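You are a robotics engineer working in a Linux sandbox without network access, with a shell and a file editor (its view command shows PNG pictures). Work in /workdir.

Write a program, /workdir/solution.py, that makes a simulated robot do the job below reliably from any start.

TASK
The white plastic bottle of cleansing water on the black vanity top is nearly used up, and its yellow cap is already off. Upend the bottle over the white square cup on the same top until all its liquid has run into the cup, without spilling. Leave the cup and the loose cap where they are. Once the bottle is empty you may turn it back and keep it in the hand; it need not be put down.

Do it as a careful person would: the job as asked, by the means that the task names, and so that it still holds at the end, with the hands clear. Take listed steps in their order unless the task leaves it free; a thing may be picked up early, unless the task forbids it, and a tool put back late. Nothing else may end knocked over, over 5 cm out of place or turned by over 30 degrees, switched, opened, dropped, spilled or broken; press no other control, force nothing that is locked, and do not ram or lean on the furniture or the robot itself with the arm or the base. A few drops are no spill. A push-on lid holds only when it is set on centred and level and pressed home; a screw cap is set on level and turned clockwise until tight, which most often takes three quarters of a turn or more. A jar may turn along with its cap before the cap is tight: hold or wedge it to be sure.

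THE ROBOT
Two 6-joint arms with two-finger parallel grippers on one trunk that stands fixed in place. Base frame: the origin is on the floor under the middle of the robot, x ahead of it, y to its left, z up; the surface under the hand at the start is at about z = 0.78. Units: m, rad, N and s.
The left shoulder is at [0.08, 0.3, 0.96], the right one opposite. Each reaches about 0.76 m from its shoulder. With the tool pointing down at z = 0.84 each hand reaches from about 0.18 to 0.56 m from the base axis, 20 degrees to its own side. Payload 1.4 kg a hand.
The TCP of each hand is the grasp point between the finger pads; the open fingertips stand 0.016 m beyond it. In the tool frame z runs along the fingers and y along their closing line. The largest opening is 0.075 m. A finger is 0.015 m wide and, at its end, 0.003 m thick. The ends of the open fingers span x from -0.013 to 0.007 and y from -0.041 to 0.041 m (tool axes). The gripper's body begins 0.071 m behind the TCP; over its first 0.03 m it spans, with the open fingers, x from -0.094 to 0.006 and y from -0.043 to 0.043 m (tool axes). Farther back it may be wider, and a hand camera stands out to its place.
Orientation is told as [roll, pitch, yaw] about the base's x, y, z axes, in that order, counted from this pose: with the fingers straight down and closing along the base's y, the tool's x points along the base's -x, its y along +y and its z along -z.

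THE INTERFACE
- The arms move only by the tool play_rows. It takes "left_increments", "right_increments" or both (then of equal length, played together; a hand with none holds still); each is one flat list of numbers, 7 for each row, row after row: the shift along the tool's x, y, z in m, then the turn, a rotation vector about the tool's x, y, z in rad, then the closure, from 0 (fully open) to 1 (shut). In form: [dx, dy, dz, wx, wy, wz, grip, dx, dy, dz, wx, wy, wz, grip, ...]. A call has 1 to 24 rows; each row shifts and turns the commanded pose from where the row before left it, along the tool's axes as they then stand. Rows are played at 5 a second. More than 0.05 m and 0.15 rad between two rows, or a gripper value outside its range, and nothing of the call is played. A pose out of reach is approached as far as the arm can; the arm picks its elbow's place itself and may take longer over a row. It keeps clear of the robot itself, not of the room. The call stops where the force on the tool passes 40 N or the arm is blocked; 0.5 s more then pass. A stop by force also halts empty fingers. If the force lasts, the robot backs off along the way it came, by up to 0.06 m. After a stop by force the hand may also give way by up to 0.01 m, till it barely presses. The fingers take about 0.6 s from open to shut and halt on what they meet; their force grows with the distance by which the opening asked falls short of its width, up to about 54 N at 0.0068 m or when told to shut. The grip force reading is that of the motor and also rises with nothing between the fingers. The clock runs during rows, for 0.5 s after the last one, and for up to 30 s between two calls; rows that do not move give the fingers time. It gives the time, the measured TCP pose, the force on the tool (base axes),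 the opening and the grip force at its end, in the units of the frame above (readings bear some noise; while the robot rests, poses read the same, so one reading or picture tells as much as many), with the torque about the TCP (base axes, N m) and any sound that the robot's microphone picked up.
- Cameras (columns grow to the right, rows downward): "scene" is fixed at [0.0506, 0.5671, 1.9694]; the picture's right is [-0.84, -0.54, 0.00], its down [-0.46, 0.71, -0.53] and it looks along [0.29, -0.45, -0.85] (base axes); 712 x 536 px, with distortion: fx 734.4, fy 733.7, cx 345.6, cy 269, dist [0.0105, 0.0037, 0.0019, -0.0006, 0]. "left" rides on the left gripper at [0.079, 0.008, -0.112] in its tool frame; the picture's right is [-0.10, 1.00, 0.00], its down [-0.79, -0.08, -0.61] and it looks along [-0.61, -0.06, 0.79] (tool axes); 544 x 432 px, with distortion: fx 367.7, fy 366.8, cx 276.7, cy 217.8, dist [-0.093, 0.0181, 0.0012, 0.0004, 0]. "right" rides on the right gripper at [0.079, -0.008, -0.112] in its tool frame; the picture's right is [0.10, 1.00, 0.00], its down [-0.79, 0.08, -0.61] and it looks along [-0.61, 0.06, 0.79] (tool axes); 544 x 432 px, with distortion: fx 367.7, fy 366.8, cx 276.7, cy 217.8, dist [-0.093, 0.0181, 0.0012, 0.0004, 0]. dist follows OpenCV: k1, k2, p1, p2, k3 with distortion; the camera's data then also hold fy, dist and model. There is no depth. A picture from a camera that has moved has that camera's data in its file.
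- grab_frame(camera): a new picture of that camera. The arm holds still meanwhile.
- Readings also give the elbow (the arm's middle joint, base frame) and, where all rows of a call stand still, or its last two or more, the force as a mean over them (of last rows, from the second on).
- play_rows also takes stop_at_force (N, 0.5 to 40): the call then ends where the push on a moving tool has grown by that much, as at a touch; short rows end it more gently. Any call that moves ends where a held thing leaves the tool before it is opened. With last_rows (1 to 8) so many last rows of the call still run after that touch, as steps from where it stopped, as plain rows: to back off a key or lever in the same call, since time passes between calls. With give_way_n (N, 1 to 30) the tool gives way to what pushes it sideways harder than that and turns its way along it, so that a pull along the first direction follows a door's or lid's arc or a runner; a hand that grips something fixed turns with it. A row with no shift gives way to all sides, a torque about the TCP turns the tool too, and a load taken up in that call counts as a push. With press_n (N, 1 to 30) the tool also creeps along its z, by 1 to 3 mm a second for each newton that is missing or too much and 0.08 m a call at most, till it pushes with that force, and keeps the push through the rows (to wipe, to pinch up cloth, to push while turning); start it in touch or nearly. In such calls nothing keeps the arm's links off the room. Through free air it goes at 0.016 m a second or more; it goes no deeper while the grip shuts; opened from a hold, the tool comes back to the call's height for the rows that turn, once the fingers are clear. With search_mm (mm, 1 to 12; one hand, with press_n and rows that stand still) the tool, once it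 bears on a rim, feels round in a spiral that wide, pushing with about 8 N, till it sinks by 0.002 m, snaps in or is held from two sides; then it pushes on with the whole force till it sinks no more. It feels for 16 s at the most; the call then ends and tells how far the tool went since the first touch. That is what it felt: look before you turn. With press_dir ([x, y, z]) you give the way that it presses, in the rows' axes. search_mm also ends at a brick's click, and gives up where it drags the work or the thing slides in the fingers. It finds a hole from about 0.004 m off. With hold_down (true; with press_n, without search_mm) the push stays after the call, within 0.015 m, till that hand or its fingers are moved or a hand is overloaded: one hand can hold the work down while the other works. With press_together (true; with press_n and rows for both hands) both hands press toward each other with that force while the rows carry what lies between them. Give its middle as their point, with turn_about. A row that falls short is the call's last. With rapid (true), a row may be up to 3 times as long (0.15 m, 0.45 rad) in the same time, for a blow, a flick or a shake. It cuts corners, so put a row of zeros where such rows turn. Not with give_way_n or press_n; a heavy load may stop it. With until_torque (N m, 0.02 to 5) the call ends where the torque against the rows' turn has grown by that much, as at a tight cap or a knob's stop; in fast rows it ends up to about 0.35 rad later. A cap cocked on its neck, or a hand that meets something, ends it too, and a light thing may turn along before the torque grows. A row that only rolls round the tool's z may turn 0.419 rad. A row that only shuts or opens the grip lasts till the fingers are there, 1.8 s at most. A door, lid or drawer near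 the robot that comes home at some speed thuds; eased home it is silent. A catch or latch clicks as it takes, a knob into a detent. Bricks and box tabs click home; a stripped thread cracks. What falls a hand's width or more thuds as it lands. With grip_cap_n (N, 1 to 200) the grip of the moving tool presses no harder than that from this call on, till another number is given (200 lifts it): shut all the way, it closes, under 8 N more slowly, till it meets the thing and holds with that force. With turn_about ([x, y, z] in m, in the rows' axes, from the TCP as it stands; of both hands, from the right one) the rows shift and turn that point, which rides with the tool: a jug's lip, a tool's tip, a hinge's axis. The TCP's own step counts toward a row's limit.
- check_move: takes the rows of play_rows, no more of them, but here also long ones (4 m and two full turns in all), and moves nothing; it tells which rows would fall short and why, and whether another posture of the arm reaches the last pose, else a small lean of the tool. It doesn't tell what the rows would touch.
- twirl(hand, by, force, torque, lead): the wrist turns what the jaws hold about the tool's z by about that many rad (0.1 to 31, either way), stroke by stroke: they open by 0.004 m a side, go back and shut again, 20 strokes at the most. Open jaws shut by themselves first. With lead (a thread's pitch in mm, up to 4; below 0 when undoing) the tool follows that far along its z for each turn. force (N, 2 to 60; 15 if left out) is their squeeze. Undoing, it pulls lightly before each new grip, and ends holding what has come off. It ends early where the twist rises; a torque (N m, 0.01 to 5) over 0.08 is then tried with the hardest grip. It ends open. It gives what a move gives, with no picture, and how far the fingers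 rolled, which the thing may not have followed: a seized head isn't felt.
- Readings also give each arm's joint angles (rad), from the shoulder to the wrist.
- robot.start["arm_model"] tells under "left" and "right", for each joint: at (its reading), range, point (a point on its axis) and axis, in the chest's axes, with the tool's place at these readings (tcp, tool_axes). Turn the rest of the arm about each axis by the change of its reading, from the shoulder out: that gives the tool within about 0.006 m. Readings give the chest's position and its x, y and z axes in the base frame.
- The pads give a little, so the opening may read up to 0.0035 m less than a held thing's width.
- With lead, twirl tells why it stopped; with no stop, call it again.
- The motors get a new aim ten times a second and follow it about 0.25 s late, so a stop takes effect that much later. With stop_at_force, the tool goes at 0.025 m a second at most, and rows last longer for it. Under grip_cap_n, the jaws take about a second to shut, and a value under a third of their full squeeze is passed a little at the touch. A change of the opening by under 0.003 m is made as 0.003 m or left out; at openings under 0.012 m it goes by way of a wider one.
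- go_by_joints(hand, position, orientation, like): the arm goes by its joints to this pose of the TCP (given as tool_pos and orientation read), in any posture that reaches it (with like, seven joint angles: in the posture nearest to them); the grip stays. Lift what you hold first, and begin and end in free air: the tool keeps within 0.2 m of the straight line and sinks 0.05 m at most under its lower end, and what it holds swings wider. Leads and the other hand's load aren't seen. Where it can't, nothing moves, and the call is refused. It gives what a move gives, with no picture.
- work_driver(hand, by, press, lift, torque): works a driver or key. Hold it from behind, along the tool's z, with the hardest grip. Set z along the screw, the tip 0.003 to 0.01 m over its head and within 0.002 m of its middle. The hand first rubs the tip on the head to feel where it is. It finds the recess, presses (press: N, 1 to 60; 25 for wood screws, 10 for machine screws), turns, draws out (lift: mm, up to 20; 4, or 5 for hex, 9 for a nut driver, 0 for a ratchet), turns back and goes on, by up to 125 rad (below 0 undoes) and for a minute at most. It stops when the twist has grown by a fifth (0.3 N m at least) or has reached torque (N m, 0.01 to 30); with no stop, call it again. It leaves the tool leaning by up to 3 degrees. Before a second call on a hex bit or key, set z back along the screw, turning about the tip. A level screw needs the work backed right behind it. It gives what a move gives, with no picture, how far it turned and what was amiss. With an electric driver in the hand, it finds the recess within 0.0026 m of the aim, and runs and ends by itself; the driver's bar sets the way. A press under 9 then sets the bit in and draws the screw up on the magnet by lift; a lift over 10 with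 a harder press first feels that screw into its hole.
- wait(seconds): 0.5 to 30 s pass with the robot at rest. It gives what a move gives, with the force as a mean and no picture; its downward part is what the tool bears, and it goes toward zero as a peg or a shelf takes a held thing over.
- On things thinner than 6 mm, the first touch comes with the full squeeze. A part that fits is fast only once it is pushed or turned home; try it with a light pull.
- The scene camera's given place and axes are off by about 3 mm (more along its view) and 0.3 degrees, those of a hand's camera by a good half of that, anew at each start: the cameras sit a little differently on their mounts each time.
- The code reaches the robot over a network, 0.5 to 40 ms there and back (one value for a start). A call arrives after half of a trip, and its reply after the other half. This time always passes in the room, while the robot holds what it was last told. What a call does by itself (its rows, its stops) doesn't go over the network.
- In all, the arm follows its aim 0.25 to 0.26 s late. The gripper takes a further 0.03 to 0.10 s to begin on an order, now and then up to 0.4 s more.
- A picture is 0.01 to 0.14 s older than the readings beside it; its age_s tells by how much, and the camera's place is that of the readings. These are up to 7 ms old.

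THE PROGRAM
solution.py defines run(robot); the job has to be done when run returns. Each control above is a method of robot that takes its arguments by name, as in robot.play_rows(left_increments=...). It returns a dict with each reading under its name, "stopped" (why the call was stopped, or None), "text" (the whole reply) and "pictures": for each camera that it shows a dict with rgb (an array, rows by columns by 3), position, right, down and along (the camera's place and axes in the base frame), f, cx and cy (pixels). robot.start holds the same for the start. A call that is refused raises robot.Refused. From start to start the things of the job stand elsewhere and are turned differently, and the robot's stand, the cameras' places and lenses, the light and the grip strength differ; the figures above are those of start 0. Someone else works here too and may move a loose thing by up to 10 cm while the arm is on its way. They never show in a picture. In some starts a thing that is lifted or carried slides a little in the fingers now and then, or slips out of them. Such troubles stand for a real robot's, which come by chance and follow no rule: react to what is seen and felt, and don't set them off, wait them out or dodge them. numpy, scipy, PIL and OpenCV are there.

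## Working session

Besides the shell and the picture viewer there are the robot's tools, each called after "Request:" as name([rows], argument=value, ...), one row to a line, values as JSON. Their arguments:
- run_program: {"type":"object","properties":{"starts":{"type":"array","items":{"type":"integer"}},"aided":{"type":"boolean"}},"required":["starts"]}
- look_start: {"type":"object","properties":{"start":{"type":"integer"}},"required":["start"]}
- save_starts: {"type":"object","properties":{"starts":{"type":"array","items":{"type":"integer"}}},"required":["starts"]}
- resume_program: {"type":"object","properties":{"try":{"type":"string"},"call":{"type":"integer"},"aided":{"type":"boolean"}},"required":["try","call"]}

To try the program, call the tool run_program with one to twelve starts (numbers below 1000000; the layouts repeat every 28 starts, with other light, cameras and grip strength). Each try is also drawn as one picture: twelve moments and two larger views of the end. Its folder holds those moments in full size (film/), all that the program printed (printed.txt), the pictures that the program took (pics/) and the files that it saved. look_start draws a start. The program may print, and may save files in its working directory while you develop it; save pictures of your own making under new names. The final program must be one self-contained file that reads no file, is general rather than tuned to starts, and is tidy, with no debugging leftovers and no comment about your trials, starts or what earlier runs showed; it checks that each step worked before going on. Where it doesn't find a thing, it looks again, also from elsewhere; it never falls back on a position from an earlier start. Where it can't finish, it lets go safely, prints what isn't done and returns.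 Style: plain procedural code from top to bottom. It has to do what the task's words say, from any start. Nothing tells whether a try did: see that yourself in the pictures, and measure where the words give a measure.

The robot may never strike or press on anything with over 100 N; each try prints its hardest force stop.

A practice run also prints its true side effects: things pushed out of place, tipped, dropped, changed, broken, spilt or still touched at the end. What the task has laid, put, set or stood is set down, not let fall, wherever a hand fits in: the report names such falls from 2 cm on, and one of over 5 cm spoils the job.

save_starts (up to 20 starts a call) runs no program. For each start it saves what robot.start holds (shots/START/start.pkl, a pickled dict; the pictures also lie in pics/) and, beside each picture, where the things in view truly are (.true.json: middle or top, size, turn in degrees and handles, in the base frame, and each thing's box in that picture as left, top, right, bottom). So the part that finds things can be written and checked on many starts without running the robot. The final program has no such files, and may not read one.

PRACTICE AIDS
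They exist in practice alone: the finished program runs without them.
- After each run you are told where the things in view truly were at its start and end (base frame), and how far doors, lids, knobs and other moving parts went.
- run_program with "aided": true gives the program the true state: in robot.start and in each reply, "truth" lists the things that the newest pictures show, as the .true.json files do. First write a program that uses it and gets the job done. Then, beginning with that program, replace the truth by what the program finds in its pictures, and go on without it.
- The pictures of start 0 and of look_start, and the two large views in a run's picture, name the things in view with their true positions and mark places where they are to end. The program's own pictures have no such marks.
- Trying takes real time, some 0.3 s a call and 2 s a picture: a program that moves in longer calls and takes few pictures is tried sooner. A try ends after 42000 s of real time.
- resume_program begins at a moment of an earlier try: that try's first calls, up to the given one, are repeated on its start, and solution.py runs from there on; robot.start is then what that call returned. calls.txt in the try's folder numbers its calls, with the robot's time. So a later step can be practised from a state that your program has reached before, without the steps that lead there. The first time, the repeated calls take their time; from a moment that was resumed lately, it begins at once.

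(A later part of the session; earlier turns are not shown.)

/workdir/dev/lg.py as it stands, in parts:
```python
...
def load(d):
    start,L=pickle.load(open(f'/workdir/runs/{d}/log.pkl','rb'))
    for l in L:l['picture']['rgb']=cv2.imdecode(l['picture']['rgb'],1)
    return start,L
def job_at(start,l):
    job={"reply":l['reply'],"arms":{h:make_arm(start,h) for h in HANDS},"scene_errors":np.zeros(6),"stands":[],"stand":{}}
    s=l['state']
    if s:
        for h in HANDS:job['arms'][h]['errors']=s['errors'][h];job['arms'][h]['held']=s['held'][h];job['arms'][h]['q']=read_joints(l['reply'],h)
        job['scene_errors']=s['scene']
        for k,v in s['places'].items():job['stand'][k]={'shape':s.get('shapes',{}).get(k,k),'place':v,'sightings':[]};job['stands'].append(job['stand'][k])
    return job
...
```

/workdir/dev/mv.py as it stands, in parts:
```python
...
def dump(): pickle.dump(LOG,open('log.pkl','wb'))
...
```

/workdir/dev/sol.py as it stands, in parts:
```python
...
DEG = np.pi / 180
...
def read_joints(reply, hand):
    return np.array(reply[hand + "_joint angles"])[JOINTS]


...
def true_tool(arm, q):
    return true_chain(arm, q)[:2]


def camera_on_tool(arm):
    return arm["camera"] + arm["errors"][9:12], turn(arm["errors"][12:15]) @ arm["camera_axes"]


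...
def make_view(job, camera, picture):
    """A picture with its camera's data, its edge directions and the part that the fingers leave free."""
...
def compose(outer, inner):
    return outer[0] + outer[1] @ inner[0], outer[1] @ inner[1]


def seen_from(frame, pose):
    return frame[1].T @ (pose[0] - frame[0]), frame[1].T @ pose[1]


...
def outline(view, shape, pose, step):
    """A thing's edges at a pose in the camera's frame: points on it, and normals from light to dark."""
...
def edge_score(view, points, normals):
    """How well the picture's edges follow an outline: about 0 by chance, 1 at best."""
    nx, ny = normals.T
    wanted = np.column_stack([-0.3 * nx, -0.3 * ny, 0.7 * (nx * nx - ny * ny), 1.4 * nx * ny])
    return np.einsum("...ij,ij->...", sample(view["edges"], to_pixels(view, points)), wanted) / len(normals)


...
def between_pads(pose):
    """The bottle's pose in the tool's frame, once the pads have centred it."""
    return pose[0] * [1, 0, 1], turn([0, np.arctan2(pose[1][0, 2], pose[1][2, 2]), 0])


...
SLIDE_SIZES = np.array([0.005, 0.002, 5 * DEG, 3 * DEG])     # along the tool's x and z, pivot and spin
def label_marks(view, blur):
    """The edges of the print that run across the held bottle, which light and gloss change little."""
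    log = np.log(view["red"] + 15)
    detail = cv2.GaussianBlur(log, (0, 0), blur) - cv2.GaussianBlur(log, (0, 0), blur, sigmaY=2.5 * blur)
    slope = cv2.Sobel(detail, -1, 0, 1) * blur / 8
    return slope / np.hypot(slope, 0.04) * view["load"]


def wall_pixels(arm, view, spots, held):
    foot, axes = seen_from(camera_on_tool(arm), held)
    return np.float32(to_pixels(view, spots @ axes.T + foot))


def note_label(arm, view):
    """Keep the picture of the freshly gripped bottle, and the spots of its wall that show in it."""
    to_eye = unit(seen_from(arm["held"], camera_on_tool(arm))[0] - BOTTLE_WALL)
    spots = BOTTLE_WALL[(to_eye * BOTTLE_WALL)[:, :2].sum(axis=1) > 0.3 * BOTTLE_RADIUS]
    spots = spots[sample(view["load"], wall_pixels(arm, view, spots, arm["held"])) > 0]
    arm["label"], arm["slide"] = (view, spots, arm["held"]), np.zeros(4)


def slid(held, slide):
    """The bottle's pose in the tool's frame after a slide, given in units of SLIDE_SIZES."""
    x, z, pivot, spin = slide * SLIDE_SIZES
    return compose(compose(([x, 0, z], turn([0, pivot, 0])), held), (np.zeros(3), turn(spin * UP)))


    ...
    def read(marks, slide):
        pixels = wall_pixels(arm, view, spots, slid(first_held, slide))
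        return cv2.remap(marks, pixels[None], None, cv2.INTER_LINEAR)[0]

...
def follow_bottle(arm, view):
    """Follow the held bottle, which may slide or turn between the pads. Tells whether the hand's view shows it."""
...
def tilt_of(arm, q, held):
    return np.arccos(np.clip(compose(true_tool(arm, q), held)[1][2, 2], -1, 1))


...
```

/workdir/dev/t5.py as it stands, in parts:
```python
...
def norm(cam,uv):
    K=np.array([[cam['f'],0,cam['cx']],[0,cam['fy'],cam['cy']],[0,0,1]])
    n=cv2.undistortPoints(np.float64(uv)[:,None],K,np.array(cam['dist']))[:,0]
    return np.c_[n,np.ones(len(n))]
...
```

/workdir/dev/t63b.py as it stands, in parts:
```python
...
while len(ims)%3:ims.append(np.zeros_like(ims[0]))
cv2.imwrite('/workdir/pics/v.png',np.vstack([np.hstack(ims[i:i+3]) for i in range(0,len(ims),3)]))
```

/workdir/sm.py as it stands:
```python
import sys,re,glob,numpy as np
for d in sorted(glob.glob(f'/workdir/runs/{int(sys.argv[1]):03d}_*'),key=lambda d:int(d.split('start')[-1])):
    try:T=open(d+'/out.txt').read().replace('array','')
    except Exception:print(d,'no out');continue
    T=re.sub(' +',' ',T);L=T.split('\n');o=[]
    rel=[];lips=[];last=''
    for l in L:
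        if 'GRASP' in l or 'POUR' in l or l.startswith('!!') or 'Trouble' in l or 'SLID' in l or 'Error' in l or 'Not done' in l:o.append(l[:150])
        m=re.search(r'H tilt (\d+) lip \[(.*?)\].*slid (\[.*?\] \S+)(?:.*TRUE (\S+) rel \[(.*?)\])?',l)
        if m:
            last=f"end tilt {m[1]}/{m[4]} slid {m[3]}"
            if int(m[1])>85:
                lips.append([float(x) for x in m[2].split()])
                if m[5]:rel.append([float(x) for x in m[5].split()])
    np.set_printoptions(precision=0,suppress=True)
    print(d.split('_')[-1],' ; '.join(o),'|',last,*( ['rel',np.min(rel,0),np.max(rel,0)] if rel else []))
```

```bash
cd /workdir && cp final_v2.py solution.py; python sm.py 41 | cut -c1-1500; for s in 37 63 115; do echo == $s; grep -n -B6 -A3 "slipped" runs/041_start$s/out.txt | cut -c1-220 | head -30; done
```

```text
start35 [21 t26] GRASP left 0 20 7.2 ; [52 t73] H tilt 62 lip [-11.8 -8.2 134.7] miss 1.9 slid [1.6 1. ] -4.5 fit 1.00 w 45.0 SLID TRUE 62 rel [2.5 0.7 3.9] ; [59 t80] POUR [ 46. -22.9 53.3 0. ] [ 35. -78.5 114. 0.8] 16 ; [77 t103] H tilt 105 lip [-16.3 1.9 47. ] miss 1.2 slid [-2.6 -1.1] -23.7 fit 1.00 w 45.0 SLID TRUE 118 rel [-0.8 5.9 -2.7] ; [80 t106] H tilt 128 lip [-19.3 -18.2 62.9] miss 1.0 slid [-1.4 -0.1] -15.8 fit 1.00 w 45.0 SLID TRUE 131 rel [-0.2 4.7 5.8] ; !!UNSEEN in own view ; !! carry_to_cup RuntimeError("the hand can't upend the bottle where the cup stands") ; PRINT Trouble: the hand can't upend the bottle where the cup stands ; !!UNSEEN in own view ; [91 t131] H tilt 13 lip [-164.8 -92. 53.3] miss 1.1 slid [-1.1 5.3] -28.8 fit 1.00 w 44.7 SLID TRUE 12 rel [-7.8 0.7 0.5] ; [123 t173] GRASP left 0 20 7.1 ; [157 t227] H tilt 62 lip [ -9.5 -7.4 129. ] miss 7.6 slid [-2.8 2.3] -4.9 fit 1.00 w 45.0 SLID TRUE 68 rel [8.4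 0.7 0.6] ; [163 t234] H tilt 65 lip [ -5. -11.5 133.8] miss 0.8 slid [-2.8 2.3] -0.8 fit 0.00 w 45.0 SLID TRUE 68 rel [ 8. -0.7 1.9] ; [168 t241] H tilt 69 lip [ -9.2 -14.4 128.9] miss 1.0 slid [2.3 2.1] 6.1 fit 1.00 w 45.0 SLID TRUE 68 rel [ 0.3 -1.5 3.7] ; [173 t247] POUR [ 46. -22.9 43.2 0. ] [ 35. -78.5 114. 0.8] 17 ; [176 t254] H tilt 60 lip [-12.1 -3. 56.6] miss 2.4 slid [2.3 2.1] 1.7 fit 0.00 w 45.0 SLID TRUE 61 rel [-1.5 -0. 0.5] ; [179 t257] H tilt 55 lip [-12.2 2.6 66.2] miss 3.4 slid [-7.1 2.6] -14.7 fit 1.00 w 45.0 SLID TRUE 67 rel [ 7
start37 [21 t26] GRASP left 0 20 5.9 ; !!STOP 39 stopped in row 7 (left hand): the held thing left the tool; the commanded pose is now the measured one [] ; PRINT Trouble: the bottle slipped out of the fingers ; [63 t93] GRASP left 0 20 6.1 ; [93 t142] POUR [ 54. 22.9 -43.2 0. ] [ 54. 78.5 -114. 0. ] 17 | end tilt 0/1 slid [ 0.3 -0.5] 0.1 rel [-4. -1.  1.] [-2. -0.  3.]
start63 [21 t25] GRASP left 0 20 7.3 ; !!STOP 40 stopped in row 6 (left hand): the held thing left the tool; the commanded pose is now the measured one [] ; PRINT Trouble: the bottle slipped out of the fingers ; [64 t94] GRASP left 0 20 7.2 ; !!UNSEEN in own view ; !!UNSEEN in own view ; !! carry_to_cup RuntimeError('the bottle no longer sits in the hand as it was taken') ; PRINT Trouble: the bottle no longer sits in the hand as it was taken ; !!UNSEEN in own view ; !!UNSEEN in own view ; [105 t159] H tilt 11 lip [-161.3 -95.7 33.9] miss 13.7 slid [19.7 7.8] -8.0 fit 1.00 w 42.8 SLID TRUE 7 rel [-1.5 -2.8 2.1] ; !!TRUE MOVE bottle call 51 [514. -26. 848.] [513. -22. 846.] 0 ; [134 t198] GRASP left 0 20 7.1 ; [162 t250] POUR [ 46. -22.9 53.3 0. ] [ 35. -78.5 114. 0.8] 16 | end tilt 0/0 slid [-2. -0.9] 0.6 rel [-1.  3. -0.] [0. 5. 1.]
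start73 [21 t26] GRASP right 0 20 5.8 ; [51 t74] POUR [ 54. -22.9 43.2 0. ] [ 54. -78.5 114. 0. ] 17 | end tilt 0/0 slid [ 0.9 -2.6] -1.9 rel [ 2. -1.  4.] [6. 1. 6.]
start115 [21 t26] GRASP left 0 20 6.7 ; [44 t64] H tilt 2 lip [-124.5 -178.3 135.1] miss 8.5 slid [14.8 5.8] 0.1 fit 1.00 w 46.0 SLID TRUE 1 rel [1.5 1.8 1.4] ; !! carry_to_cup RuntimeError('the bottle has slid to the edge of the pads') ; PRINT Trouble: the bottle has slid to the edge of the pads ; [76 t106] GRASP left 0 20 6.7 ; !!STOP 96 stopped in row 7 (left hand): the held thing left the tool; the commanded pose is now the measured one [] ; PRINT Trouble: the bottle slipped out of the fingers ; [120 t178] GRASP left 0 20 6.6 ; [143 t223] H tilt 2 lip [-123.7 -179.3 145.6] miss 7.4 slid [5.6 3.6] 1.2 fit 1.00 w 45.2 SLID TRUE 3 rel [1.3 0.8 1.1] ; [149 t232] POUR [ 52. 22.9 -43.2 0. ] [ 44. 78.5 -114. 0.2] 17 ; [187 t288] H tilt 62 lip [ 1.9 4.5 133.3] miss 3.9 slid [-0.7 4.3] -1.7 fit 1.00 w 44.8 SLID TRUE 62 rel [-1.2 3.6 -0.4] ; [192 t296] H tilt 4 lip [-123.6 -182.7 47.5] miss 5.5 slid [5. 6.1] 2.2 fit 1.00 w 44.8 SLID TRUE 4 rel [ 0.6 -0.4 0.5] | end tilt 0/0 slid [5. 6.1] 2.2 rel [-2. -1.  2.] [0. 2. 3.]
start127 [21 t26] GRASP left 0 20 6.4 ; [49 t70] POUR [ 54. 22.9 -43.2 0. ] [ 54. 78.5 -114. 0. ] 17 | end tilt 0/0 slid [ 0.4 -1. ] -0.9 rel [-0. -1. -0.] [1. 2. 2.]
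start135 [21 t25] GRASP left 0 20 5.7 ; [49 t71] POUR [ 62. -22.9 43.2 0. ] [ 62. -78.5 114. 0. ] 17 | end tilt 0/0 slid [-0.6 3.4] 1.1 rel [2. 1. 4.] [3. 4. 6.]
== 37
13-  settled [-1.3  1.1 -1.3]
14-[34 t52]  locate bottle #0 r0.62/0.7 s0.61/0.3 0.1s
15-[34 t52]  locate cup #1 s0.78/0.6 0.4s
16-  adjust {'bottle': array([0.7, 0.2]), 'cup': array([2.8, 0.7])} 0.6s
17-  settled [-0.3  0.4 -0.1]
18-!!STOP 39 stopped in row 7 (left hand): the held thing left the tool; the commanded pose is now the measured one []
19:PRINT Trouble: the bottle slipped out of the fingers
20-[63 t93]  locate bottle #2 l0.65/0.7 r0.93/0.7 r0.94/1.1 r0.90/1.2 r0.92/1.8 r0.92/0.7 s0.89/0.3 1.8s
21-[63 t93]  locate cup #3 l0.73/7.0 l0.79/6.2 l0.87/5.8 l0.89/4.8 l0.83/4.4 r0.89/4.2 r0.86/5.5 r0.82/4.8 s0.80/3.9 8.1s
22-  adjust {'bottle': array([1.2, 0.2]), 'cup': array([2.8, 0.6])} 1.5s
== 63
13-  settled [-1.1  0.6 -1.5]
14-[35 t53]  locate bottle #0 l0.49/1.9 r0.58/0.6 0.1s
15-[35 t53]  locate cup #1 r0.72/0.7 s0.63/1.1 0.0s
16-  adjust {'bottle': array([ 3.4, -1.5]), 'cup': array([ 4. , -1.1])} 1.0s
17-  settled [-0.7 -0.3 -1.8]
18-!!STOP 40 stopped in row 6 (left hand): the held thing left the tool; the commanded pose is now the measured one []
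19:PRINT Trouble: the bottle slipped out of the fingers
20-[64 t94]  locate bottle #2 l0.51/2.0 l0.55/2.1 l0.48/2.0 r0.81/1.4 r0.91/0.9 r0.92/0.8 r0.84/1.1 r0.89/0.9 s0.88/0.8 2.0s
21-[64 t94]  locate cup #3 l0.75/4.2 l0.84/4.2 l0.84/3.0 l0.88/2.9 l0.77/3.3 r0.79/2.8 r0.89/2.3 r0.65/2.1 r0.70/1.2 s0.63/1.5 8.3s
22-  adjust {'bottle': array([ 3.3, -0.9]), 'cup': array([ 3.9, -0.4])} 1.5s
== 115
39-  settled [ 0.1 -1.1  0.6]
40-[91 t136]  locate bottle #2 r0.64/0.8 0.3s
41-[91 t136]  locate cup #3 s0.85/0.4 0.4s
42-  adjust {'bottle': array([2. , 0.1]), 'cup': array([2.6, 0.3])} 1.6s
43-  settled [ 0.9 -0.2  0.6]
44-!!STOP 96 stopped in row 7 (left hand): the held thing left the tool; the commanded pose is now the measured one []
45:PRINT Trouble: the bottle slipped out of the fingers
46-[120 t178]  locate bottle #4 l0.88/0.9 l0.80/2.1 l0.55/0.8 l0.55/0.8 r0.91/0.7 r0.93/1.3 r0.89/1.5 r0.93/1.4 r0.87/1.2 s0.91/1.1 1.9s
47-[120 t178]  locate cup #5 l0.73/7.7 l0.77/8.5 l0.85/6.8 l0.83/5.1 l0.71/5.3 r0.89/5.4 r0.84/6.0 r0.83/5.5 r0.68/2.6 s0.85/5.5 8.3s
48-  adjust {'bottle': array([2.2, 0.4]), 'cup': array([2.9, 0.7])} 3.9s
```

```bash
cd /workdir && cat dev/t61.py; echo ------; cat dev/t62.py; echo -----; grep " H tilt" runs/041_start35/out.txt | cut -c1-150 | head -42; echo; grep " H tilt" runs/040_start127/out.txt | cut -c1-150; cat mk.sh
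```

```text
import sys,time;sys.path.insert(0,'/workdir/dev')
from lg import *
import sol
start,L=load('034_start105')
D={l['n']:l for l in L}
job=job_at(start,D[98]);arm=job['arms']['left'];note_label(arm,make_view(job,'left',D[98]['picture']))
label=arm['label']
for n in (142,151,156):
    job=job_at(start,D[n]);arm=job['arms']['left'];arm['label']=label;arm['slide']=np.array([-4.1/5,-.1,7.9/5,0])
    view=make_view(job,'left',D[n]['picture']);fv,spots,fh=label
    def read(marks,slide):return cv2.remap(marks,wall_pixels(arm,view,spots,slid(fh,slide))[None],None,cv2.INTER_LINEAR)[0]
    print(n,len(spots),slide_by_label(arm,view))
    for spin in (-4,-2,0,2,4):
      for z in (0,):
        guesses=[arm['slide']+[x,z,p,spin] for x in np.arange(-4,4.1,.25) for p in np.arange(-4,4.1,.5)]
        o=[]
        for blur in (4,2.5,1.3):
            first,now=read(label_marks(fv,blur),np.zeros(4)),label_marks(view,blur)
            m=lambda s:np.r_[read(now,s)-first,s-arm['slide']]
            origin=min(guesses,key=lambda s:np.linalg.norm(m(s)))-1
            best=origin+least_squares(lambda st:m(origin+st),np.ones(4),diff_step=.01).x;guesses=[best]
            o.append(f"{np.round(best*SLIDE_SIZES*[1e3,1e3,1/DEG,1/DEG],1)} {np.corrcoef(first,read(now,best))[0,1]:.2f}")
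        print('  ',spin,z,*o)
------
import sys,os,glob;sys.path.insert(0,'/workdir/dev')
from lg import *
import sol
from multiprocessing import Pool
def track(arm,view):
    fv,spots,fh=arm['label']
    if len(spots)<500:return None,0,0
    def read(marks,slide):return cv2.remap(marks,wall_pixels(arm,view,spots,slid(fh,slide))[None],None,cv2.INTER_LINEAR)[0]
    guesses=[arm['slide']+[x,0,p,0] for x in np.arange(-4,4.1,.25) for p in np.arange(-4,4.1,.5)]
    for blur in (4,2.5,1.3):
        first,now=read(label_marks(fv,blur),np.zeros(4)),label_marks(view,blur)
        m=lambda s:np.r_[read(now,s)-first,s-arm['slide']]
        origin=min(guesses,key=lambda s:np.linalg.norm(m(s)))-1
        best=origin+least_squares(lambda st:m(origin+st),np.ones(4),diff_step=.01).x;guesses=[best,arm['slide']]
    return best,np.corrcoef(first,read(now,best))[0,1],np.corrcoef(first,read(now,arm['slide']))[0,1]
def one(d):
    cv2.setNumThreads(1)
    try:start,L=load(d)
    except Exception as e:return []
    out=[];label=None
    for l in L:
        s=l['state']
        if not s or not any(v is not None for v in s['held'].values()):label=None;continue
        h=[k for k,v in s['held'].items() if v is not None][0]
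        if l['camera']!=h:continue
        try:
            if len(s['errors'][h])!=16:return out
            job=job_at(start,l);arm=job['arms'][h]
            if label is None:
                note_label(arm,make_view(job,h,l['picture']));label=arm['label'];slide=np.zeros(4);continue
            arm['label']=label;arm['slide']=slide;arm['held']=between_pads(slid(label[2],slide))
            b,c,c0=track(arm,make_view(job,h,l['picture']))
            if b is None:continue
            t=l['truth']['bottle'];q=read_joints(l['reply'],h)
            tt=t.get('tilt') if t else None
            out.append((d,l['n'],c,c0,b*SLIDE_SIZES*[1e3,1e3,1/DEG,1/DEG],tilt_of(arm,q,between_pads(slid(label[2],b)))/DEG,tilt_of(arm,q,arm['held'])/DEG,tt))
            if c>.6:slide=b
        except Exception as e:return out
    return out
if __name__=='__main__':
    ds=[os.path.basename(os.path.dirname(p)) for p in sorted(glob.glob('/workdir/runs/*/log.pkl'))]
    R=sum(Pool(4).map(one,ds,1),[])
    pickle.dump(R,open('/workdir/dev/t62.pkl','wb'))
    c=np.array([r[2] for r in R]);print(len(ds),len(R),np.histogram(c,[0,.2,.3,.4,.5,.6,.7,.8,1])[0])
    for r in R:
        if r[2]<.62:print(r[0],r[1],f'{r[2]:.2f} {r[3]:.2f}',np.round(r[4],1),f'{r[5]:.0f} {r[6]:.0f}',r[7])
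-----
[45 t65] H tilt 1 lip [-143.1 -109.9  153.2] miss 7.2 slid [ 0. -0.] -0.0 fit 1.00 w 45.0  TRUE 1 rel [0.3 0.9 0.4]
[52 t73] H tilt 62 lip [-11.8  -8.2 134.7] miss 1.9 slid [1.6 1. ] -4.5 fit 1.00 w 45.0 SLID TRUE 62 rel [2.5 0.7 3.9]
[59 t80] H tilt 62 lip [ -7.5  -9.3 134. ] miss 2.2 slid [1.5 0.9] -4.4 fit 1.00 w 45.0  TRUE 63 rel [ 2.8 -0.6  3.7]
[62 t85] H tilt 62 lip [-7.4 -8.3 61.3] miss 5.0 slid [1.5 0.9] -4.5 fit 1.00 w 45.0  TRUE 62 rel [-2.8 -0.8  1.9]
[65 t88] H tilt 69 lip [ -7.3 -10.1  54.4] miss 4.3 slid [1.5 0.9] -4.5 fit 1.00 w 45.0  TRUE 68 rel [-4.2 -1.8  0.4]
[68 t92] H tilt 76 lip [ -6.3 -12.   44.1] miss 4.0 slid [1.6 0.7] -4.4 fit 1.00 w 45.0  TRUE 76 rel [-4.1 -1.7  0.7]
[71 t95] H tilt 82 lip [ -3.9 -13.4  31.5] miss 1.0 slid [1.6 0.8] -4.3 fit 1.00 w 45.0  TRUE 82 rel [-3.5 -1.8  1.4]
[74 t98] H tilt 88 lip [ -2.7 -14.1  22.3] miss 1.0 slid [1.6 0.8] -4.3 fit 0.00 w 45.0  TRUE 88 rel [-2.7 -1.9  2. ]
[77 t103] H tilt 105 lip [-16.3   1.9  47. ] miss 1.2 slid [-2.6 -1.1] -23.7 fit 1.00 w 45.0 SLID TRUE 118 rel [-0.8  5.9 -2.7]
[80 t106] H tilt 128 lip [-19.3 -18.2  62.9] miss 1.0 slid [-1.4 -0.1] -15.8 fit 1.00 w 45.0 SLID TRUE 131 rel [-0.2  4.7  5.8]
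[82 t114] H tilt 128 lip [-18.9 -18.3  63. ] miss 0.8 slid [-1.4 -0.1] -15.8 fit 0.00 w 45.0  TRUE 131 rel [0.2 4.6 5.9]
[87 t122] H tilt 55 lip [-10.9  -2.8 143.5] miss 4.4 slid [-1.4 -0.1] -15.8 fit 0.00 w 44.7  TRUE 49 rel [-5.  -2.1  9.3]
[88 t122] H tilt 55 lip [-11.4  -2.2 143.3] miss 4.4 slid [-1.4 -0.1] -15.8 fit 0.00 w 44.7  TRUE 49 rel [-5.5 -1.5  9.1]
[91 t131] H tilt 13 lip [-164.8  -92.    53.3] miss 1.1 slid [-1.1  5.3] -28.8 fit 1.00 w 44.7 SLID TRUE 12 rel [-7.8  0.7  0.5]
[94 t134] H tilt 0 lip [-144.4 -109.8   43.5] miss 2.4 slid [-1.1  5.3] -28.8 fit 0.00 w 44.7  TRUE 2 rel [-6.7  0.2  2.6]
[150 t217] H tilt 0 lip [-148.9  -91.3  163.7] miss 4.3 slid [-0. -0.] 0.2 fit 1.00 w 45.0  TRUE 0 rel [ 0.3 -1.3  2.8]
[157 t227] H tilt 62 lip [ -9.5  -7.4 129. ] miss 7.6 slid [-2.8  2.3] -4.9 fit 1.00 w 45.0 SLID TRUE 68 rel [8.4 0.7 0.6]
[163 t234] H tilt 65 lip [ -5.  -11.5 133.8] miss 0.8 slid [-2.8  2.3] -0.8 fit 0.00 w 45.0 SLID TRUE 68 rel [ 8.  -0.7  1.9]
[168 t241] H tilt 69 lip [ -9.2 -14.4 128.9] miss 1.0 slid [2.3 2.1] 6.1 fit 1.00 w 45.0 SLID TRUE 68 rel [ 0.3 -1.5  3.7]
[173 t247] H tilt 62 lip [-10.6  -7.2 136.8] miss 1.3 slid [2.3 2.1] 6.1 fit 0.00 w 45.0  TRUE 61 rel [-0.  -0.8  1.5]
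[176 t254] H tilt 60 lip [-12.1  -3.   56.6] miss 2.4 slid [2.3 2.1] 1.7 fit 0.00 w 45.0 SLID TRUE 61 rel [-1.5 -0.   0.5]
[179 t257] H tilt 55 lip [-12.2   2.6  66.2] miss 3.4 slid [-7.1  2.6] -14.7 fit 1.00 w 45.0 SLID TRUE 67 rel [ 7.9  1.2 -1. ]
[182 t261] H tilt 63 lip [-3.8 -9.7 56.4] miss 2.8 slid [-7.1  2.6] -14.7 fit 0.00 w 45.0  TRUE 74 rel [ 7.5  1.3 -1.8]
[185 t264] H tilt 82 lip [ -1.7 -25.1  36.4] miss 2.0 slid [1.7 1.5] 3.9 fit 1.00 w 45.0 SLID TRUE 81 rel [-3.1 -3.   0.3]
[188 t268] H tilt 89 lip [ -6.1 -14.3  17.6] miss 2.9 slid [1.7 1.5] 3.9 fit 1.00 w 45.0  TRUE 88 rel [-1.5 -0.8  1.6]
[191 t272] H tilt 120 lip [ -7.7 -12.2  23.3] miss 0.8 slid [1.8 1.5] 4.0 fit 1.00 w 45.0  TRUE 120 rel [-2.4  0.2  2.8]
[194 t275] H tilt 125 lip [-10.  -11.4  29.9] miss 2.1 slid [1.8 1.5] 4.0 fit 0.00 w 45.0  TRUE 124 rel [-2.4 -0.   1.9]
[197 t278] H tilt 129 lip [-10.6 -10.6  36.1] miss 1.8 slid [1.7 1.7] 4.2 fit 1.00 w 45.0  TRUE 129 rel [-2.2  0.9  1.1]
[200 t280] H tilt 133 lip [-14.7  -8.1  39.3] miss 2.4 slid [1.7 1.7] 4.2 fit 0.00 w 45.0  TRUE 133 rel [-2.   1.6  0.9]
[203 t283] H tilt 136 lip [-15.6  -7.6  49.8] miss 1.9 slid [1.7 1.7] 4.2 fit 1.00 w 45.0  TRUE 136 rel [-2.1  1.3  1.2]
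[206 t285] H tilt 140 lip [-19.5  -8.   51.4] miss 1.6 slid [1.8 1.6] 4.3 fit 1.00 w 45.0  TRUE 139 rel [-2.4  1.6  0.8]
[209 t288] H tilt 142 lip [-19.   -5.3  59.1] miss 1.8 slid [1.8 1.6] 4.3 fit 0.00 w 45.0  TRUE 141 rel [-0.9  1.8  1.5]
[211 t297] H tilt 142 lip [-19.   -5.3  59.1] miss 1.8 slid [1.8 1.6] 4.3 fit 1.00 w 45.0  TRUE 141 rel [-0.9  1.8  1.5]
[214 t305] H tilt 61 lip [ -9.   -7.4 136.8] miss 2.7 slid [1.7 1.6] 4.2 fit 1.00 w 45.0  TRUE 61 rel [ 0.9 -1.3  1.5]
[217 t311] H tilt 1 lip [-130.5 -102.    59.1] miss 1.3 slid [2.1 1.6] 5.0 fit 1.00 w 45.0  TRUE 1 rel [-3.5 -2.4 -0.6]
[219 t313] H tilt 0 lip [-136.6 -112.9   46.7] miss 1.0 slid [2.1 1.6] 5.0 fit 0.00 w 45.0  TRUE 1 rel [-3.7 -2.5 -1.3]

[43 t59] H tilt 1 lip [-135.1 -151.6  152.2] miss 7.4 slid [-0.  0.] -0.0 fit 1.00 w 46.0  TRUE 1 rel [ 3.1 -0.   1.4]
[49 t68] H tilt 64 lip [ -1.   13.1 133.8] miss 2.3 slid [ 0.7 -0.7] -0.0 fit 1.00 w 45.6  TRUE 64 rel [ 7.8 -4.  -0.4]
[52 t73] H tilt 64 lip [-2.1 13.  64.4] miss 6.7 slid [ 0.6 -0.8] -0.5 fit 1.00 w 45.6  TRUE 64 rel [ 0.5 -2.2  0.6]
[55 t76] H tilt 70 lip [-1.9 14.4 46.9] miss 4.5 slid [ 0.6 -0.9] -0.5 fit 1.00 w 45.6  TRUE 70 rel [ 1.1 -1.2  0.8]
[58 t80] H tilt 77 lip [ 2.6 13.4 41. ] miss 0.7 slid [ 0.7 -0.8] -0.3 fit 1.00 w 45.6  TRUE 76 rel [ 0.7 -1.3  0.6]
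[61 t83] H tilt 83 lip [ 4.  13.2 32.1] miss 0.7 slid [ 0.6 -0.8] -0.5 fit 1.00 w 45.6  TRUE 82 rel [ 1.5 -1.2  1.6]
[64 t87] H tilt 88 lip [ 5.4 13.4 25.6] miss 1.1 slid [ 0.6 -0.8] -0.5 fit 1.00 w 45.6  TRUE 87 rel [ 1.8 -1.   1.5]
[67 t91] H tilt 121 lip [ 7.   9.4 37.2] miss 2.4 slid [ 0.6 -0.8] -0.4 fit 1.00 w 45.6  TRUE 121 rel [ 0.8 -2.7  1.5]
[70 t94] H tilt 126 lip [ 5.6  9.4 41.4] miss 1.3 slid [ 0.6 -0.8] -0.4 fit 1.00 w 45.6  TRUE 126 rel [ 0.1 -3.   1.3]
[73 t96] H tilt 119 lip [-2.5 -4.3 38.2] miss 1.2 slid [-18.    0.5] -13.8 fit 1.00 w 44.9 SLID TRUE 135 rel [  3.8  -4.7 -11.5]
[76 t99] H tilt 124 lip [ 3.7  8.8 34.9] miss 2.5 slid [-18.    0.5] -13.8 fit 1.00 w 44.9  TRUE 139 rel [  4.7  -0.2 -11. ]
[79 t102] H tilt 129 lip [ 4.2 11.1 39.3] miss 1.2 slid [-18.    0.5] -13.8 fit 1.00 w 44.9  TRUE 144 rel [  4.3  -3.5 -12.1]
[81 t110] H tilt 129 lip [ 4.2 11.1 39.3] miss 1.2 slid [-18.    0.5] -13.8 fit 1.00 w 44.9  TRUE 144 rel [  4.3  -3.5 -12.1]
[84 t118] H tilt 56 lip [-11.2   4.4 142. ] miss 5.3 slid [-18.    0.5] -13.8 fit 1.00 w 44.9  TRUE 67 rel [10.1 -9.8  0.4]
[87 t124] H tilt 1 lip [-151.3 -153.5   60. ] miss 2.3 slid [-18.    0.6] -13.8 fit 1.00 w 44.9  TRUE 17 rel [ 10.9 -10.6   9.2]
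[89 t126] H tilt 0 lip [-148.1 -158.6   47.6] miss 1.1 slid [-18.    0.6] -13.8 fit 1.00 w 44.9  TRUE 17 rel [  9.9 -10.5   7.7]
#!/bin/bash
cd /workdir; cat src/p*.py > dev/sol.py; cat dev/sol.py $1 > solution.py
```

```bash
cd /workdir && cat dev/lg.py; cat > dev/t67.py <<'E'
import sys;sys.path.insert(0,'/workdir/dev')
from lg import *
rows=[]
for d,ns in (('041_start35',(45,74,77,80)),('041_start35',(150,157,168,179)),('040_start127',(43,70,73,84))):
    start,L=load(d);D={l['n']:l for l in L};row=[]
    for n in ns:
        k=n if n in D and D[n]['camera']=='left' else max(m for m in D if m<=n and D[m]['camera']=='left')
        im=D[k]['picture']['rgb'][::-1,::-1,::-1].copy()[0:400,80:464];cv2.putText(im,f'{d} {k}',(4,20),0,.6,(0,255,255),2);row.append(im)
    rows.append(np.hstack(row))
cv2.imwrite('/workdir/pics/v.png',np.vstack(rows))
E
python dev/t67.py
```

```text
import pickle,sys,cv2,numpy as np
sys.path.insert(0,'/workdir/dev')
from sol import *
def standing(p):return resting('cup',p)
def load(d):
    start,L=pickle.load(open(f'/workdir/runs/{d}/log.pkl','rb'))
    for l in L:l['picture']['rgb']=cv2.imdecode(l['picture']['rgb'],1)
    return start,L
def job_at(start,l):
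    job={"reply":l['reply'],"arms":{h:make_arm(start,h) for h in HANDS},"scene_errors":np.zeros(6),"stands":[],"stand":{}}
    s=l['state']
    if s:
        for h in HANDS:job['arms'][h]['errors']=s['errors'][h];job['arms'][h]['held']=s['held'][h];job['arms'][h]['q']=read_joints(l['reply'],h)
        job['scene_errors']=s['scene']
        for k,v in s['places'].items():job['stand'][k]={'shape':s.get('shapes',{}).get(k,k),'place':v,'sightings':[]};job['stands'].append(job['stand'][k])
    return job
def montage(ims,cols,f,w=None):
    if w:ims=[cv2.resize(i,(w,int(w*432/544)),interpolation=cv2.INTER_AREA) for i in ims]
    while len(ims)%cols:ims.append(np.zeros_like(ims[0]))
    cv2.imwrite(f,np.vstack([np.hstack(ims[i:i+cols]) for i in range(0,len(ims),cols)])[:,:,::-1])
def draw(im,view,name,pose,col=(0,255,0)):
    p,n=outline(view,name,pose,5.);px=to_pixels(view,p@pose[1].T+pose[0])
    for x,y in px:
        if 0<=x<im.shape[1] and 0<=y<im.shape[0]:im[int(y+.5)%im.shape[0],int(x+.5)%im.shape[1]]=col
```

View /workdir/pics/v.png

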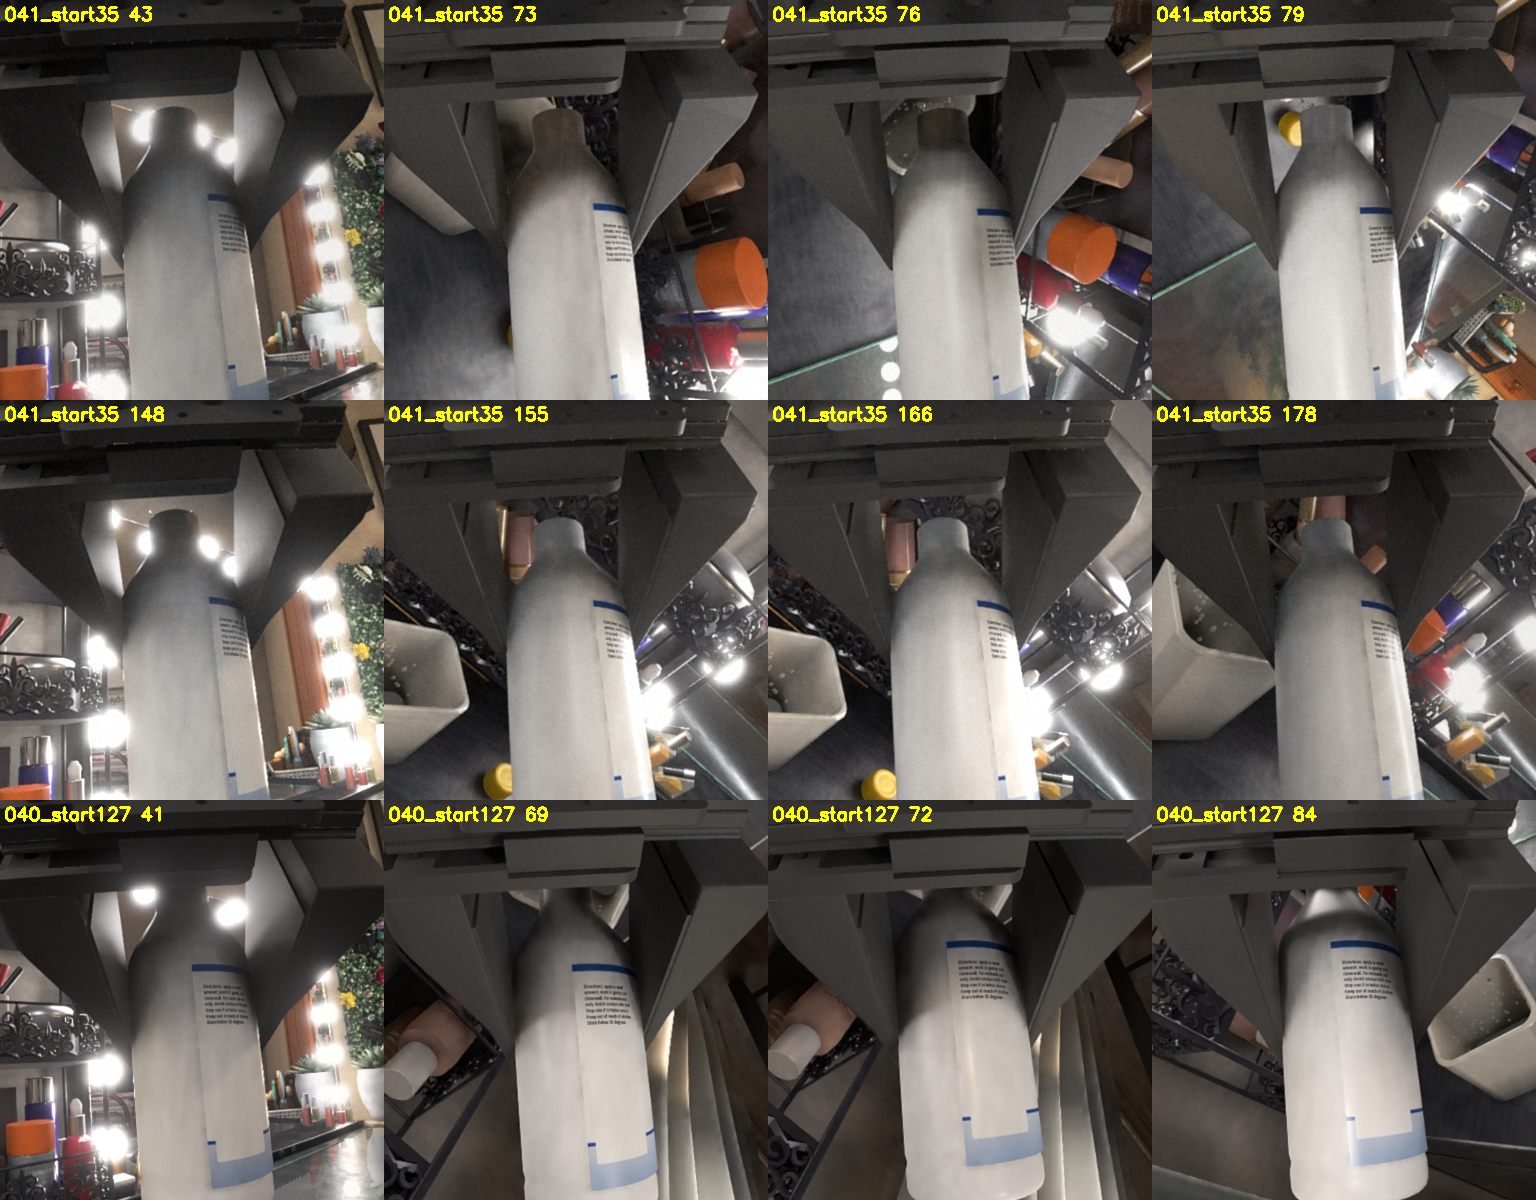

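```bash
cd /workdir && cat > dev/t68.py <<'E'
import sys,os,glob;sys.path.insert(0,'/workdir/dev')
from lg import *
from multiprocessing import Pool
# cache every hold (label frame + later own frames) of the aided logs
def one(d):
    cv2.setNumThreads(1)
    try:start,L=load(d)
    except Exception:return []
    holds=[];cur=None
    for l in L:
        s=l['state']
        if not s or not any(v is not None for v in s['held'].values()):cur=None;continue
        h=[k for k,v in s['held'].items() if v is not None][0]
        if l['camera']!=h:continue
        if len(s['errors'][h])!=16:return holds
        job=job_at(start,l);arm=job['arms'][h]
        p=dict(l['picture']);p['rgb']=cv2.imencode('.png',p['rgb'])[1]
        f=dict(n=l['n'],picture=p,reply=l['reply'],errors=s['errors'][h],held=s['held'][h],truth=l['truth']['bottle'],cup=l['truth']['cup'],cupest=s['places'].get('cup'))
        if cur is None:cur=dict(run=d,hand=h,arm=arm,frames=[]);holds.append(cur)
        cur['frames'].append(f)
    return [h for h in holds if len(h['frames'])>1]
if __name__=='__main__':
    ds=[os.path.basename(os.path.dirname(p)) for p in sorted(glob.glob('/workdir/runs/*/log.pkl'))]
    H=sum(Pool(4).map(one,ds,1),[])
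    pickle.dump(H,open('/workdir/dev/holds.pkl','wb'))
    print(len(H),sum(len(h['frames']) for h in H),sum(h['frames'][0]['truth'] is not None for h in H))
    print(' '.join(f"{h['run'].replace('start','')}:{len(h['frames'])}{'' if h['frames'][0]['truth'] else 'u'}" for h in H))
    print(H[-1]['frames'][3]['truth'])
E
nproc; time python dev/t68.py
```

```text
2multiprocessing.pool.RemoteTraceback: 
"""
Traceback (most recent call last):
  File "/workdir/dev/t68.py", line 16, in one
    job=job_at(start,l);arm=job['arms'][h]
  File "/workdir/dev/lg.py", line 10, in job_at
    job={"reply":l['reply'],"arms":{h:make_arm(start,h) for h in HANDS},"scene_errors":np.zeros(6),"stands":[],"stand":{}}
                                      ~~~~~~~~^^^^^^^^^
  File "/workdir/dev/sol.py", line 78, in make_arm
    camera, camera_axes = read_camera(start["pictures"][hand])
                                      ~~~~~~~~~~~~~~~~~^^^^^^
KeyError: 'left'
"""

The above exception was the direct cause of the following exception:

Traceback (most recent call last):
  File "/workdir/dev/t68.py", line 24, in <module>
    H=sum(Pool(4).map(one,ds,1),[])
          ~~~~~~~~~~~^^^^^^^^^^
KeyError: 'left'

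real	0m19.436s
user	0m35.337s
sys	0m2.385s
```

```bash
cd /workdir && sed -i "s/    holds=\[\];cur=None/    holds=[];cur=None\n    if 'left' not in start['pictures'] or 'right' not in start['pictures']:return []/; s/Pool(4)/Pool(2)/" dev/t68.py && time python dev/t68.py
```

```text
75 1278 75
012_0:19 013_7:20 014_30:21 014_31:20 014_33:21 014_36:22 014_38:21 014_43:24 014_43:32 014_44:22 015_33:3 016_33:3 017_44:22 018_26:21 018_36:22 018_39:20 018_43:22 018_44:22 018_7:20 019_36:22 019_43:21 019_44:22 019_7:20 020_36:14 020_43:14 021_35:13 021_46:15 021_48:15 021_54:14 021_55:16 022_35:14 022_37:14 027_91:15 028_58:15 028_69:20 028_73:16 029_58:19 029_73:14 029_73:14 029_73:19 034_105:5 034_105:17 034_110:17 034_111:18 034_112:18 034_113:18 034_114:17 035_115:18 035_116:17 035_117:18 035_118:18 035_119:17 035_120:18 035_121:17 035_122:18 036_113:16 036_115:15 040_115:16 040_127:17 040_135:17 040_35:6 040_35:15 040_37:16 040_63:16 040_73:17 041_115:5 041_115:18 041_127:18 041_135:17 041_35:16 041_35:22 041_37:17 041_63:6 041_63:17 041_73:17
{'name': 'micellar water bottle', 'centre': [0.365, 0.12, 0.922], 'size': [0.048, 0.048, 0.133], 'yaw': -128.0, 'tilt': 66, 'foot_top_z': [0.864, 0.98]}
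real	0m19.520s
user	0m34.929s
sys	0m2.191s
```

```bash
cd /workdir && cat > dev/t69.py <<'E'
import sys,os,time,importlib;sys.path.insert(0,'/workdir/dev')
from lg import *
import sol
from multiprocessing import Pool
H=pickle.load(open('/workdir/dev/holds.pkl','rb'))
def view_of(h,arm,f):
    p=dict(f['picture']);p['rgb']=cv2.imdecode(p['rgb'],1)
    return make_view({'reply':f['reply'],'arms':{h['hand']:arm}},h['hand'],p)
def begin(h):
    arm=dict(h['arm']);f=h['frames'][0];arm['errors']=f['errors'];arm['held']=f['held']
    sol.note_label(arm,view_of(h,arm,f));return arm
def errs(h,arm,f):
    q=read_joints(f['reply'],h['hand']);B=compose(true_tool(arm,q),arm['held'])
    return tilt_of(arm,q,arm['held'])/DEG-f['truth']['tilt'],(B[0]+B[1][:,2]*.0665-f['truth']['centre'])*1e3
def one(i):
    cv2.setNumThreads(1);h=H[i];arm=begin(h);out=[]
    for f in h['frames'][1:]:
        arm['errors']=f['errors'];v=view_of(h,arm,f);t=time.process_time();ok=sol.follow_bottle(arm,v);t=time.process_time()-t
        out.append((f['n'],ok,arm['slide']*SLIDE_SIZES*[1e3,1e3,1/DEG,1/DEG],*errs(h,arm,f),f['truth']['tilt'],t,arm.get('note')))
    return out
def report(R,idx,lim=3.5):
    np.set_printoptions(precision=1,suppress=True,linewidth=200)
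    e=np.array([abs(r[3]) for o in R for r in o]);c=np.array([np.linalg.norm(r[4]) for o in R for r in o])
    print('frames',len(e),'unseen',sum(not r[1] for o in R for r in o),'tilt err >3,5,8,12:',[(e>k).sum() for k in(3,5,8,12)],'rms %.2f'%np.sqrt((e**2).mean()),'centre>8,12',[(c>k).sum() for k in(8,12)],'t %.2f'%np.mean([r[6] for o in R for r in o]))
    for i,o in zip(idx,R):
        bad=[r for r in o if abs(r[3])>lim or not r[1]]
        if bad:print(i,H[i]['run'],' '.join(f"{r[0]}:{r[3]:.0f}{'' if r[1] else 'U'}" for r in bad))
if __name__=='__main__':
    if len(sys.argv)>1 and sys.argv[1]!='-':exec(open(sys.argv[1]).read(),sol.__dict__)
    idx=[int(a) for a in sys.argv[2:]] or range(len(H))
    R=Pool(2).map(one,idx,1);pickle.dump(R,open('/workdir/dev/t69.pkl','wb'));report(R,idx)
    if len(idx)<4:
        for o in R:
            for r in o:print(r[0],r[1],r[2],'%.1f'%r[3],r[4],r[5],r[7] or '')
E
export OMP_NUM_THREADS=1 OPENBLAS_NUM_THREADS=1; time python dev/t69.py; cp dev/t69.pkl dev/t69_base.pkl
```

```text
frames 1203 unseen 9 tilt err >3,5,8,12: [np.int64(22), np.int64(15), np.int64(10), np.int64(7)] rms 1.57 centre>8,12 [np.int64(47), np.int64(29)] t 0.17
58 040_start127 72:-16 75:-15 78:-15 81:-15 84:-11 87:-16 89:-17
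61 040_start35 149:-0U 154:3U
69 041_start35 76:-13 85:6U 88:6U
70 041_start35 155:-6 178:-12 181:-11 219:-1U
72 041_start63 89:-6U 94:5U 97:5U 100:-6U 105:4
real	1m58.849s
user	3m45.386s
sys	0m2.665s
```

```bash
cd /workdir && cat > dev/t70.py <<'E'
import sys;sys.path.insert(0,'/workdir/dev')
from t69 import *
np.set_printoptions(precision=1,suppress=True,linewidth=200)
U=SLIDE_SIZES*[1e3,1e3,1/DEG,1/DEG]
for i,n,prev in ((58,72,[.6,-.8,-.4,0]),(69,76,[1.6,.8,-4.3,0]),(70,155,[0,0,0,0]),(70,178,[2.3,2.1,1.7,0]),(72,89,[0,0,0,0])):
    h=H[i];arm=begin(h);f=[f for f in h['frames'] if f['n']==n][0];arm['errors']=f['errors'];arm['slide']=np.array(prev)/U
    fv,spots,fh=arm['label'];arm['held']=between_pads(slid(fh,arm['slide']));view=view_of(h,arm,f)
    def read(marks,slide):return cv2.remap(marks,wall_pixels(arm,view,spots,slid(fh,slide))[None],None,cv2.INTER_LINEAR)[0]
    M={b:(read(label_marks(fv,b),np.zeros(4)),label_marks(view,b)) for b in (4,2.5,1.3)}
    print(h['run'],n,len(spots),'energy',[round(float(M[b][0]@M[b][0])) for b in M])
    res=[]
    for x in np.arange(-4,4.1,1):
      for p in (-3,-1.5,0,1.5,3):
        best=arm['slide']+[x,0,p,0];cs=[]
        for b in M:
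            first,now=M[b];m=lambda s:np.r_[read(now,s)-first,s-arm['slide']];o=best-1
            best=o+least_squares(lambda st:m(o+st),np.ones(4),diff_step=.01).x
        cs=[float((np.r_[read(M[b][1],best)-M[b][0]]**2).sum()) for b in M]
        a=dict(arm,held=between_pads(slid(fh,best)))
        P=seen_from(camera_on_tool(arm),slid(fh,best));pts,nr=outline(view,'bottle',P,3.)
        res.append((cs[2],cs,best*U,np.corrcoef(first,read(now,best))[0,1],errs(h,a,f)[0],edge_score(view,pts@P[1].T+P[0],nr)))
    res.sort(key=lambda r:r[0]);seen=[]
    for r in res:
        if any(np.abs(r[2]-s).max()<1.5 for s in seen):continue
        seen.append(r[2]);print('   ',np.array(r[1]),r[2],'corr %.2f tilterr %.1f edge %.2f'%r[3:])
        if len(seen)>3:break
E
export OMP_NUM_THREADS=1 OPENBLAS_NUM_THREADS=1; time python dev/t70.py
```

```text
040_start127 72 3967 energy [427, 284, 217]
    [228.7 123.6  62.5] [-5.2 -4.8  3.2 -8.6] corr 0.86 tilterr -0.2 edge 0.08
    [240.8 142.9  83.6] [-5.  -4.9  3.6 -6.8] corr 0.82 tilterr 0.2 edge 0.11
    [270.8 189.8 116. ] [-4.9 -5.   3.7 -2.7] corr 0.76 tilterr 0.3 edge 0.11
    [552.  240.7 140.2] [-13.   -0.2  -4.6  -4.6] corr 0.69 tilterr -7.6 edge 0.08
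041_start35 76 3866 energy [292, 206, 142]
    [326.2 175.7 130. ] [ 1.1  1.2 -9.7 -1.5] corr 0.58 tilterr -0.6 edge 0.06
    [405.6 238.8 151.6] [ -3.6   2.  -21.    2.4] corr 0.45 tilterr -10.5 edge 0.09
    [421.3 290.6 186.6] [ 20.4   5.7 -20.2  -2.2] corr 0.07 tilterr -9.8 edge 0.15
    [534.7 336.4 194.3] [ 9.8 -1.3  7.5 -3.3] corr 0.40 tilterr 13.7 edge 0.06
041_start35 155 3947 energy [310, 223, 157]
    [273.9 188.6 112.9] [ 1.9  1.4  4.4 -2. ] corr 0.62 tilterr 0.7 edge 0.04
    [272.1 180.8 125.6] [-3.   2.1 -5.6 -1.6] corr 0.52 tilterr -6.1 edge 0.10
    [269.  172.7 128.7] [ -7.5   5.2 -11.3   1.6] corr 0.52 tilterr -9.7 edge 0.08
    [255.4 169.1 129.9] [ -6.9   2.2 -14.8  -0.7] corr 0.50 tilterr -11.9 edge 0.06
041_start35 178 3947 energy [316, 226, 158]
    [285.8 182.4 122.4] [ 2.1  1.4  4.8 -1.1] corr 0.62 tilterr 0.8 edge 0.02
    [360.2 202.  128.6] [-3.9  2.9 -6.4  0.1] corr 0.53 tilterr -6.6 edge 0.13
    [264.3 178.3 138.8] [ -7.2   3.3 -13.8   1.1] corr 0.49 tilterr -11.0 edge 0.09
    [284.  192.2 139. ] [ -7.4   5.5 -10.5   2.2] corr 0.50 tilterr -9.1 edge 0.11
041_start63 89 3963 energy [239, 144, 81]
    [306.6 189.7 136.8] [ 15.9   9.8  -1.5 -12.8] corr 0.02 tilterr -4.4 edge 0.04
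    [323.5 213.3 161.7] [  5.5   7.8  -5.4 -19.3] corr 0.00 tilterr -0.5 edge 0.04
    [454.1 259.1 190.6] [20.   4.1 -3.1 -5.7] corr 0.08 tilterr -2.8 edge -0.01
    [364.1 208.4 198.6] [ 13.2   7.9 -13.1  -5.6] corr -0.08 tilterr 7.2 edge 0.06
real	0m17.423s
user	0m17.083s
sys	0m0.283s
```

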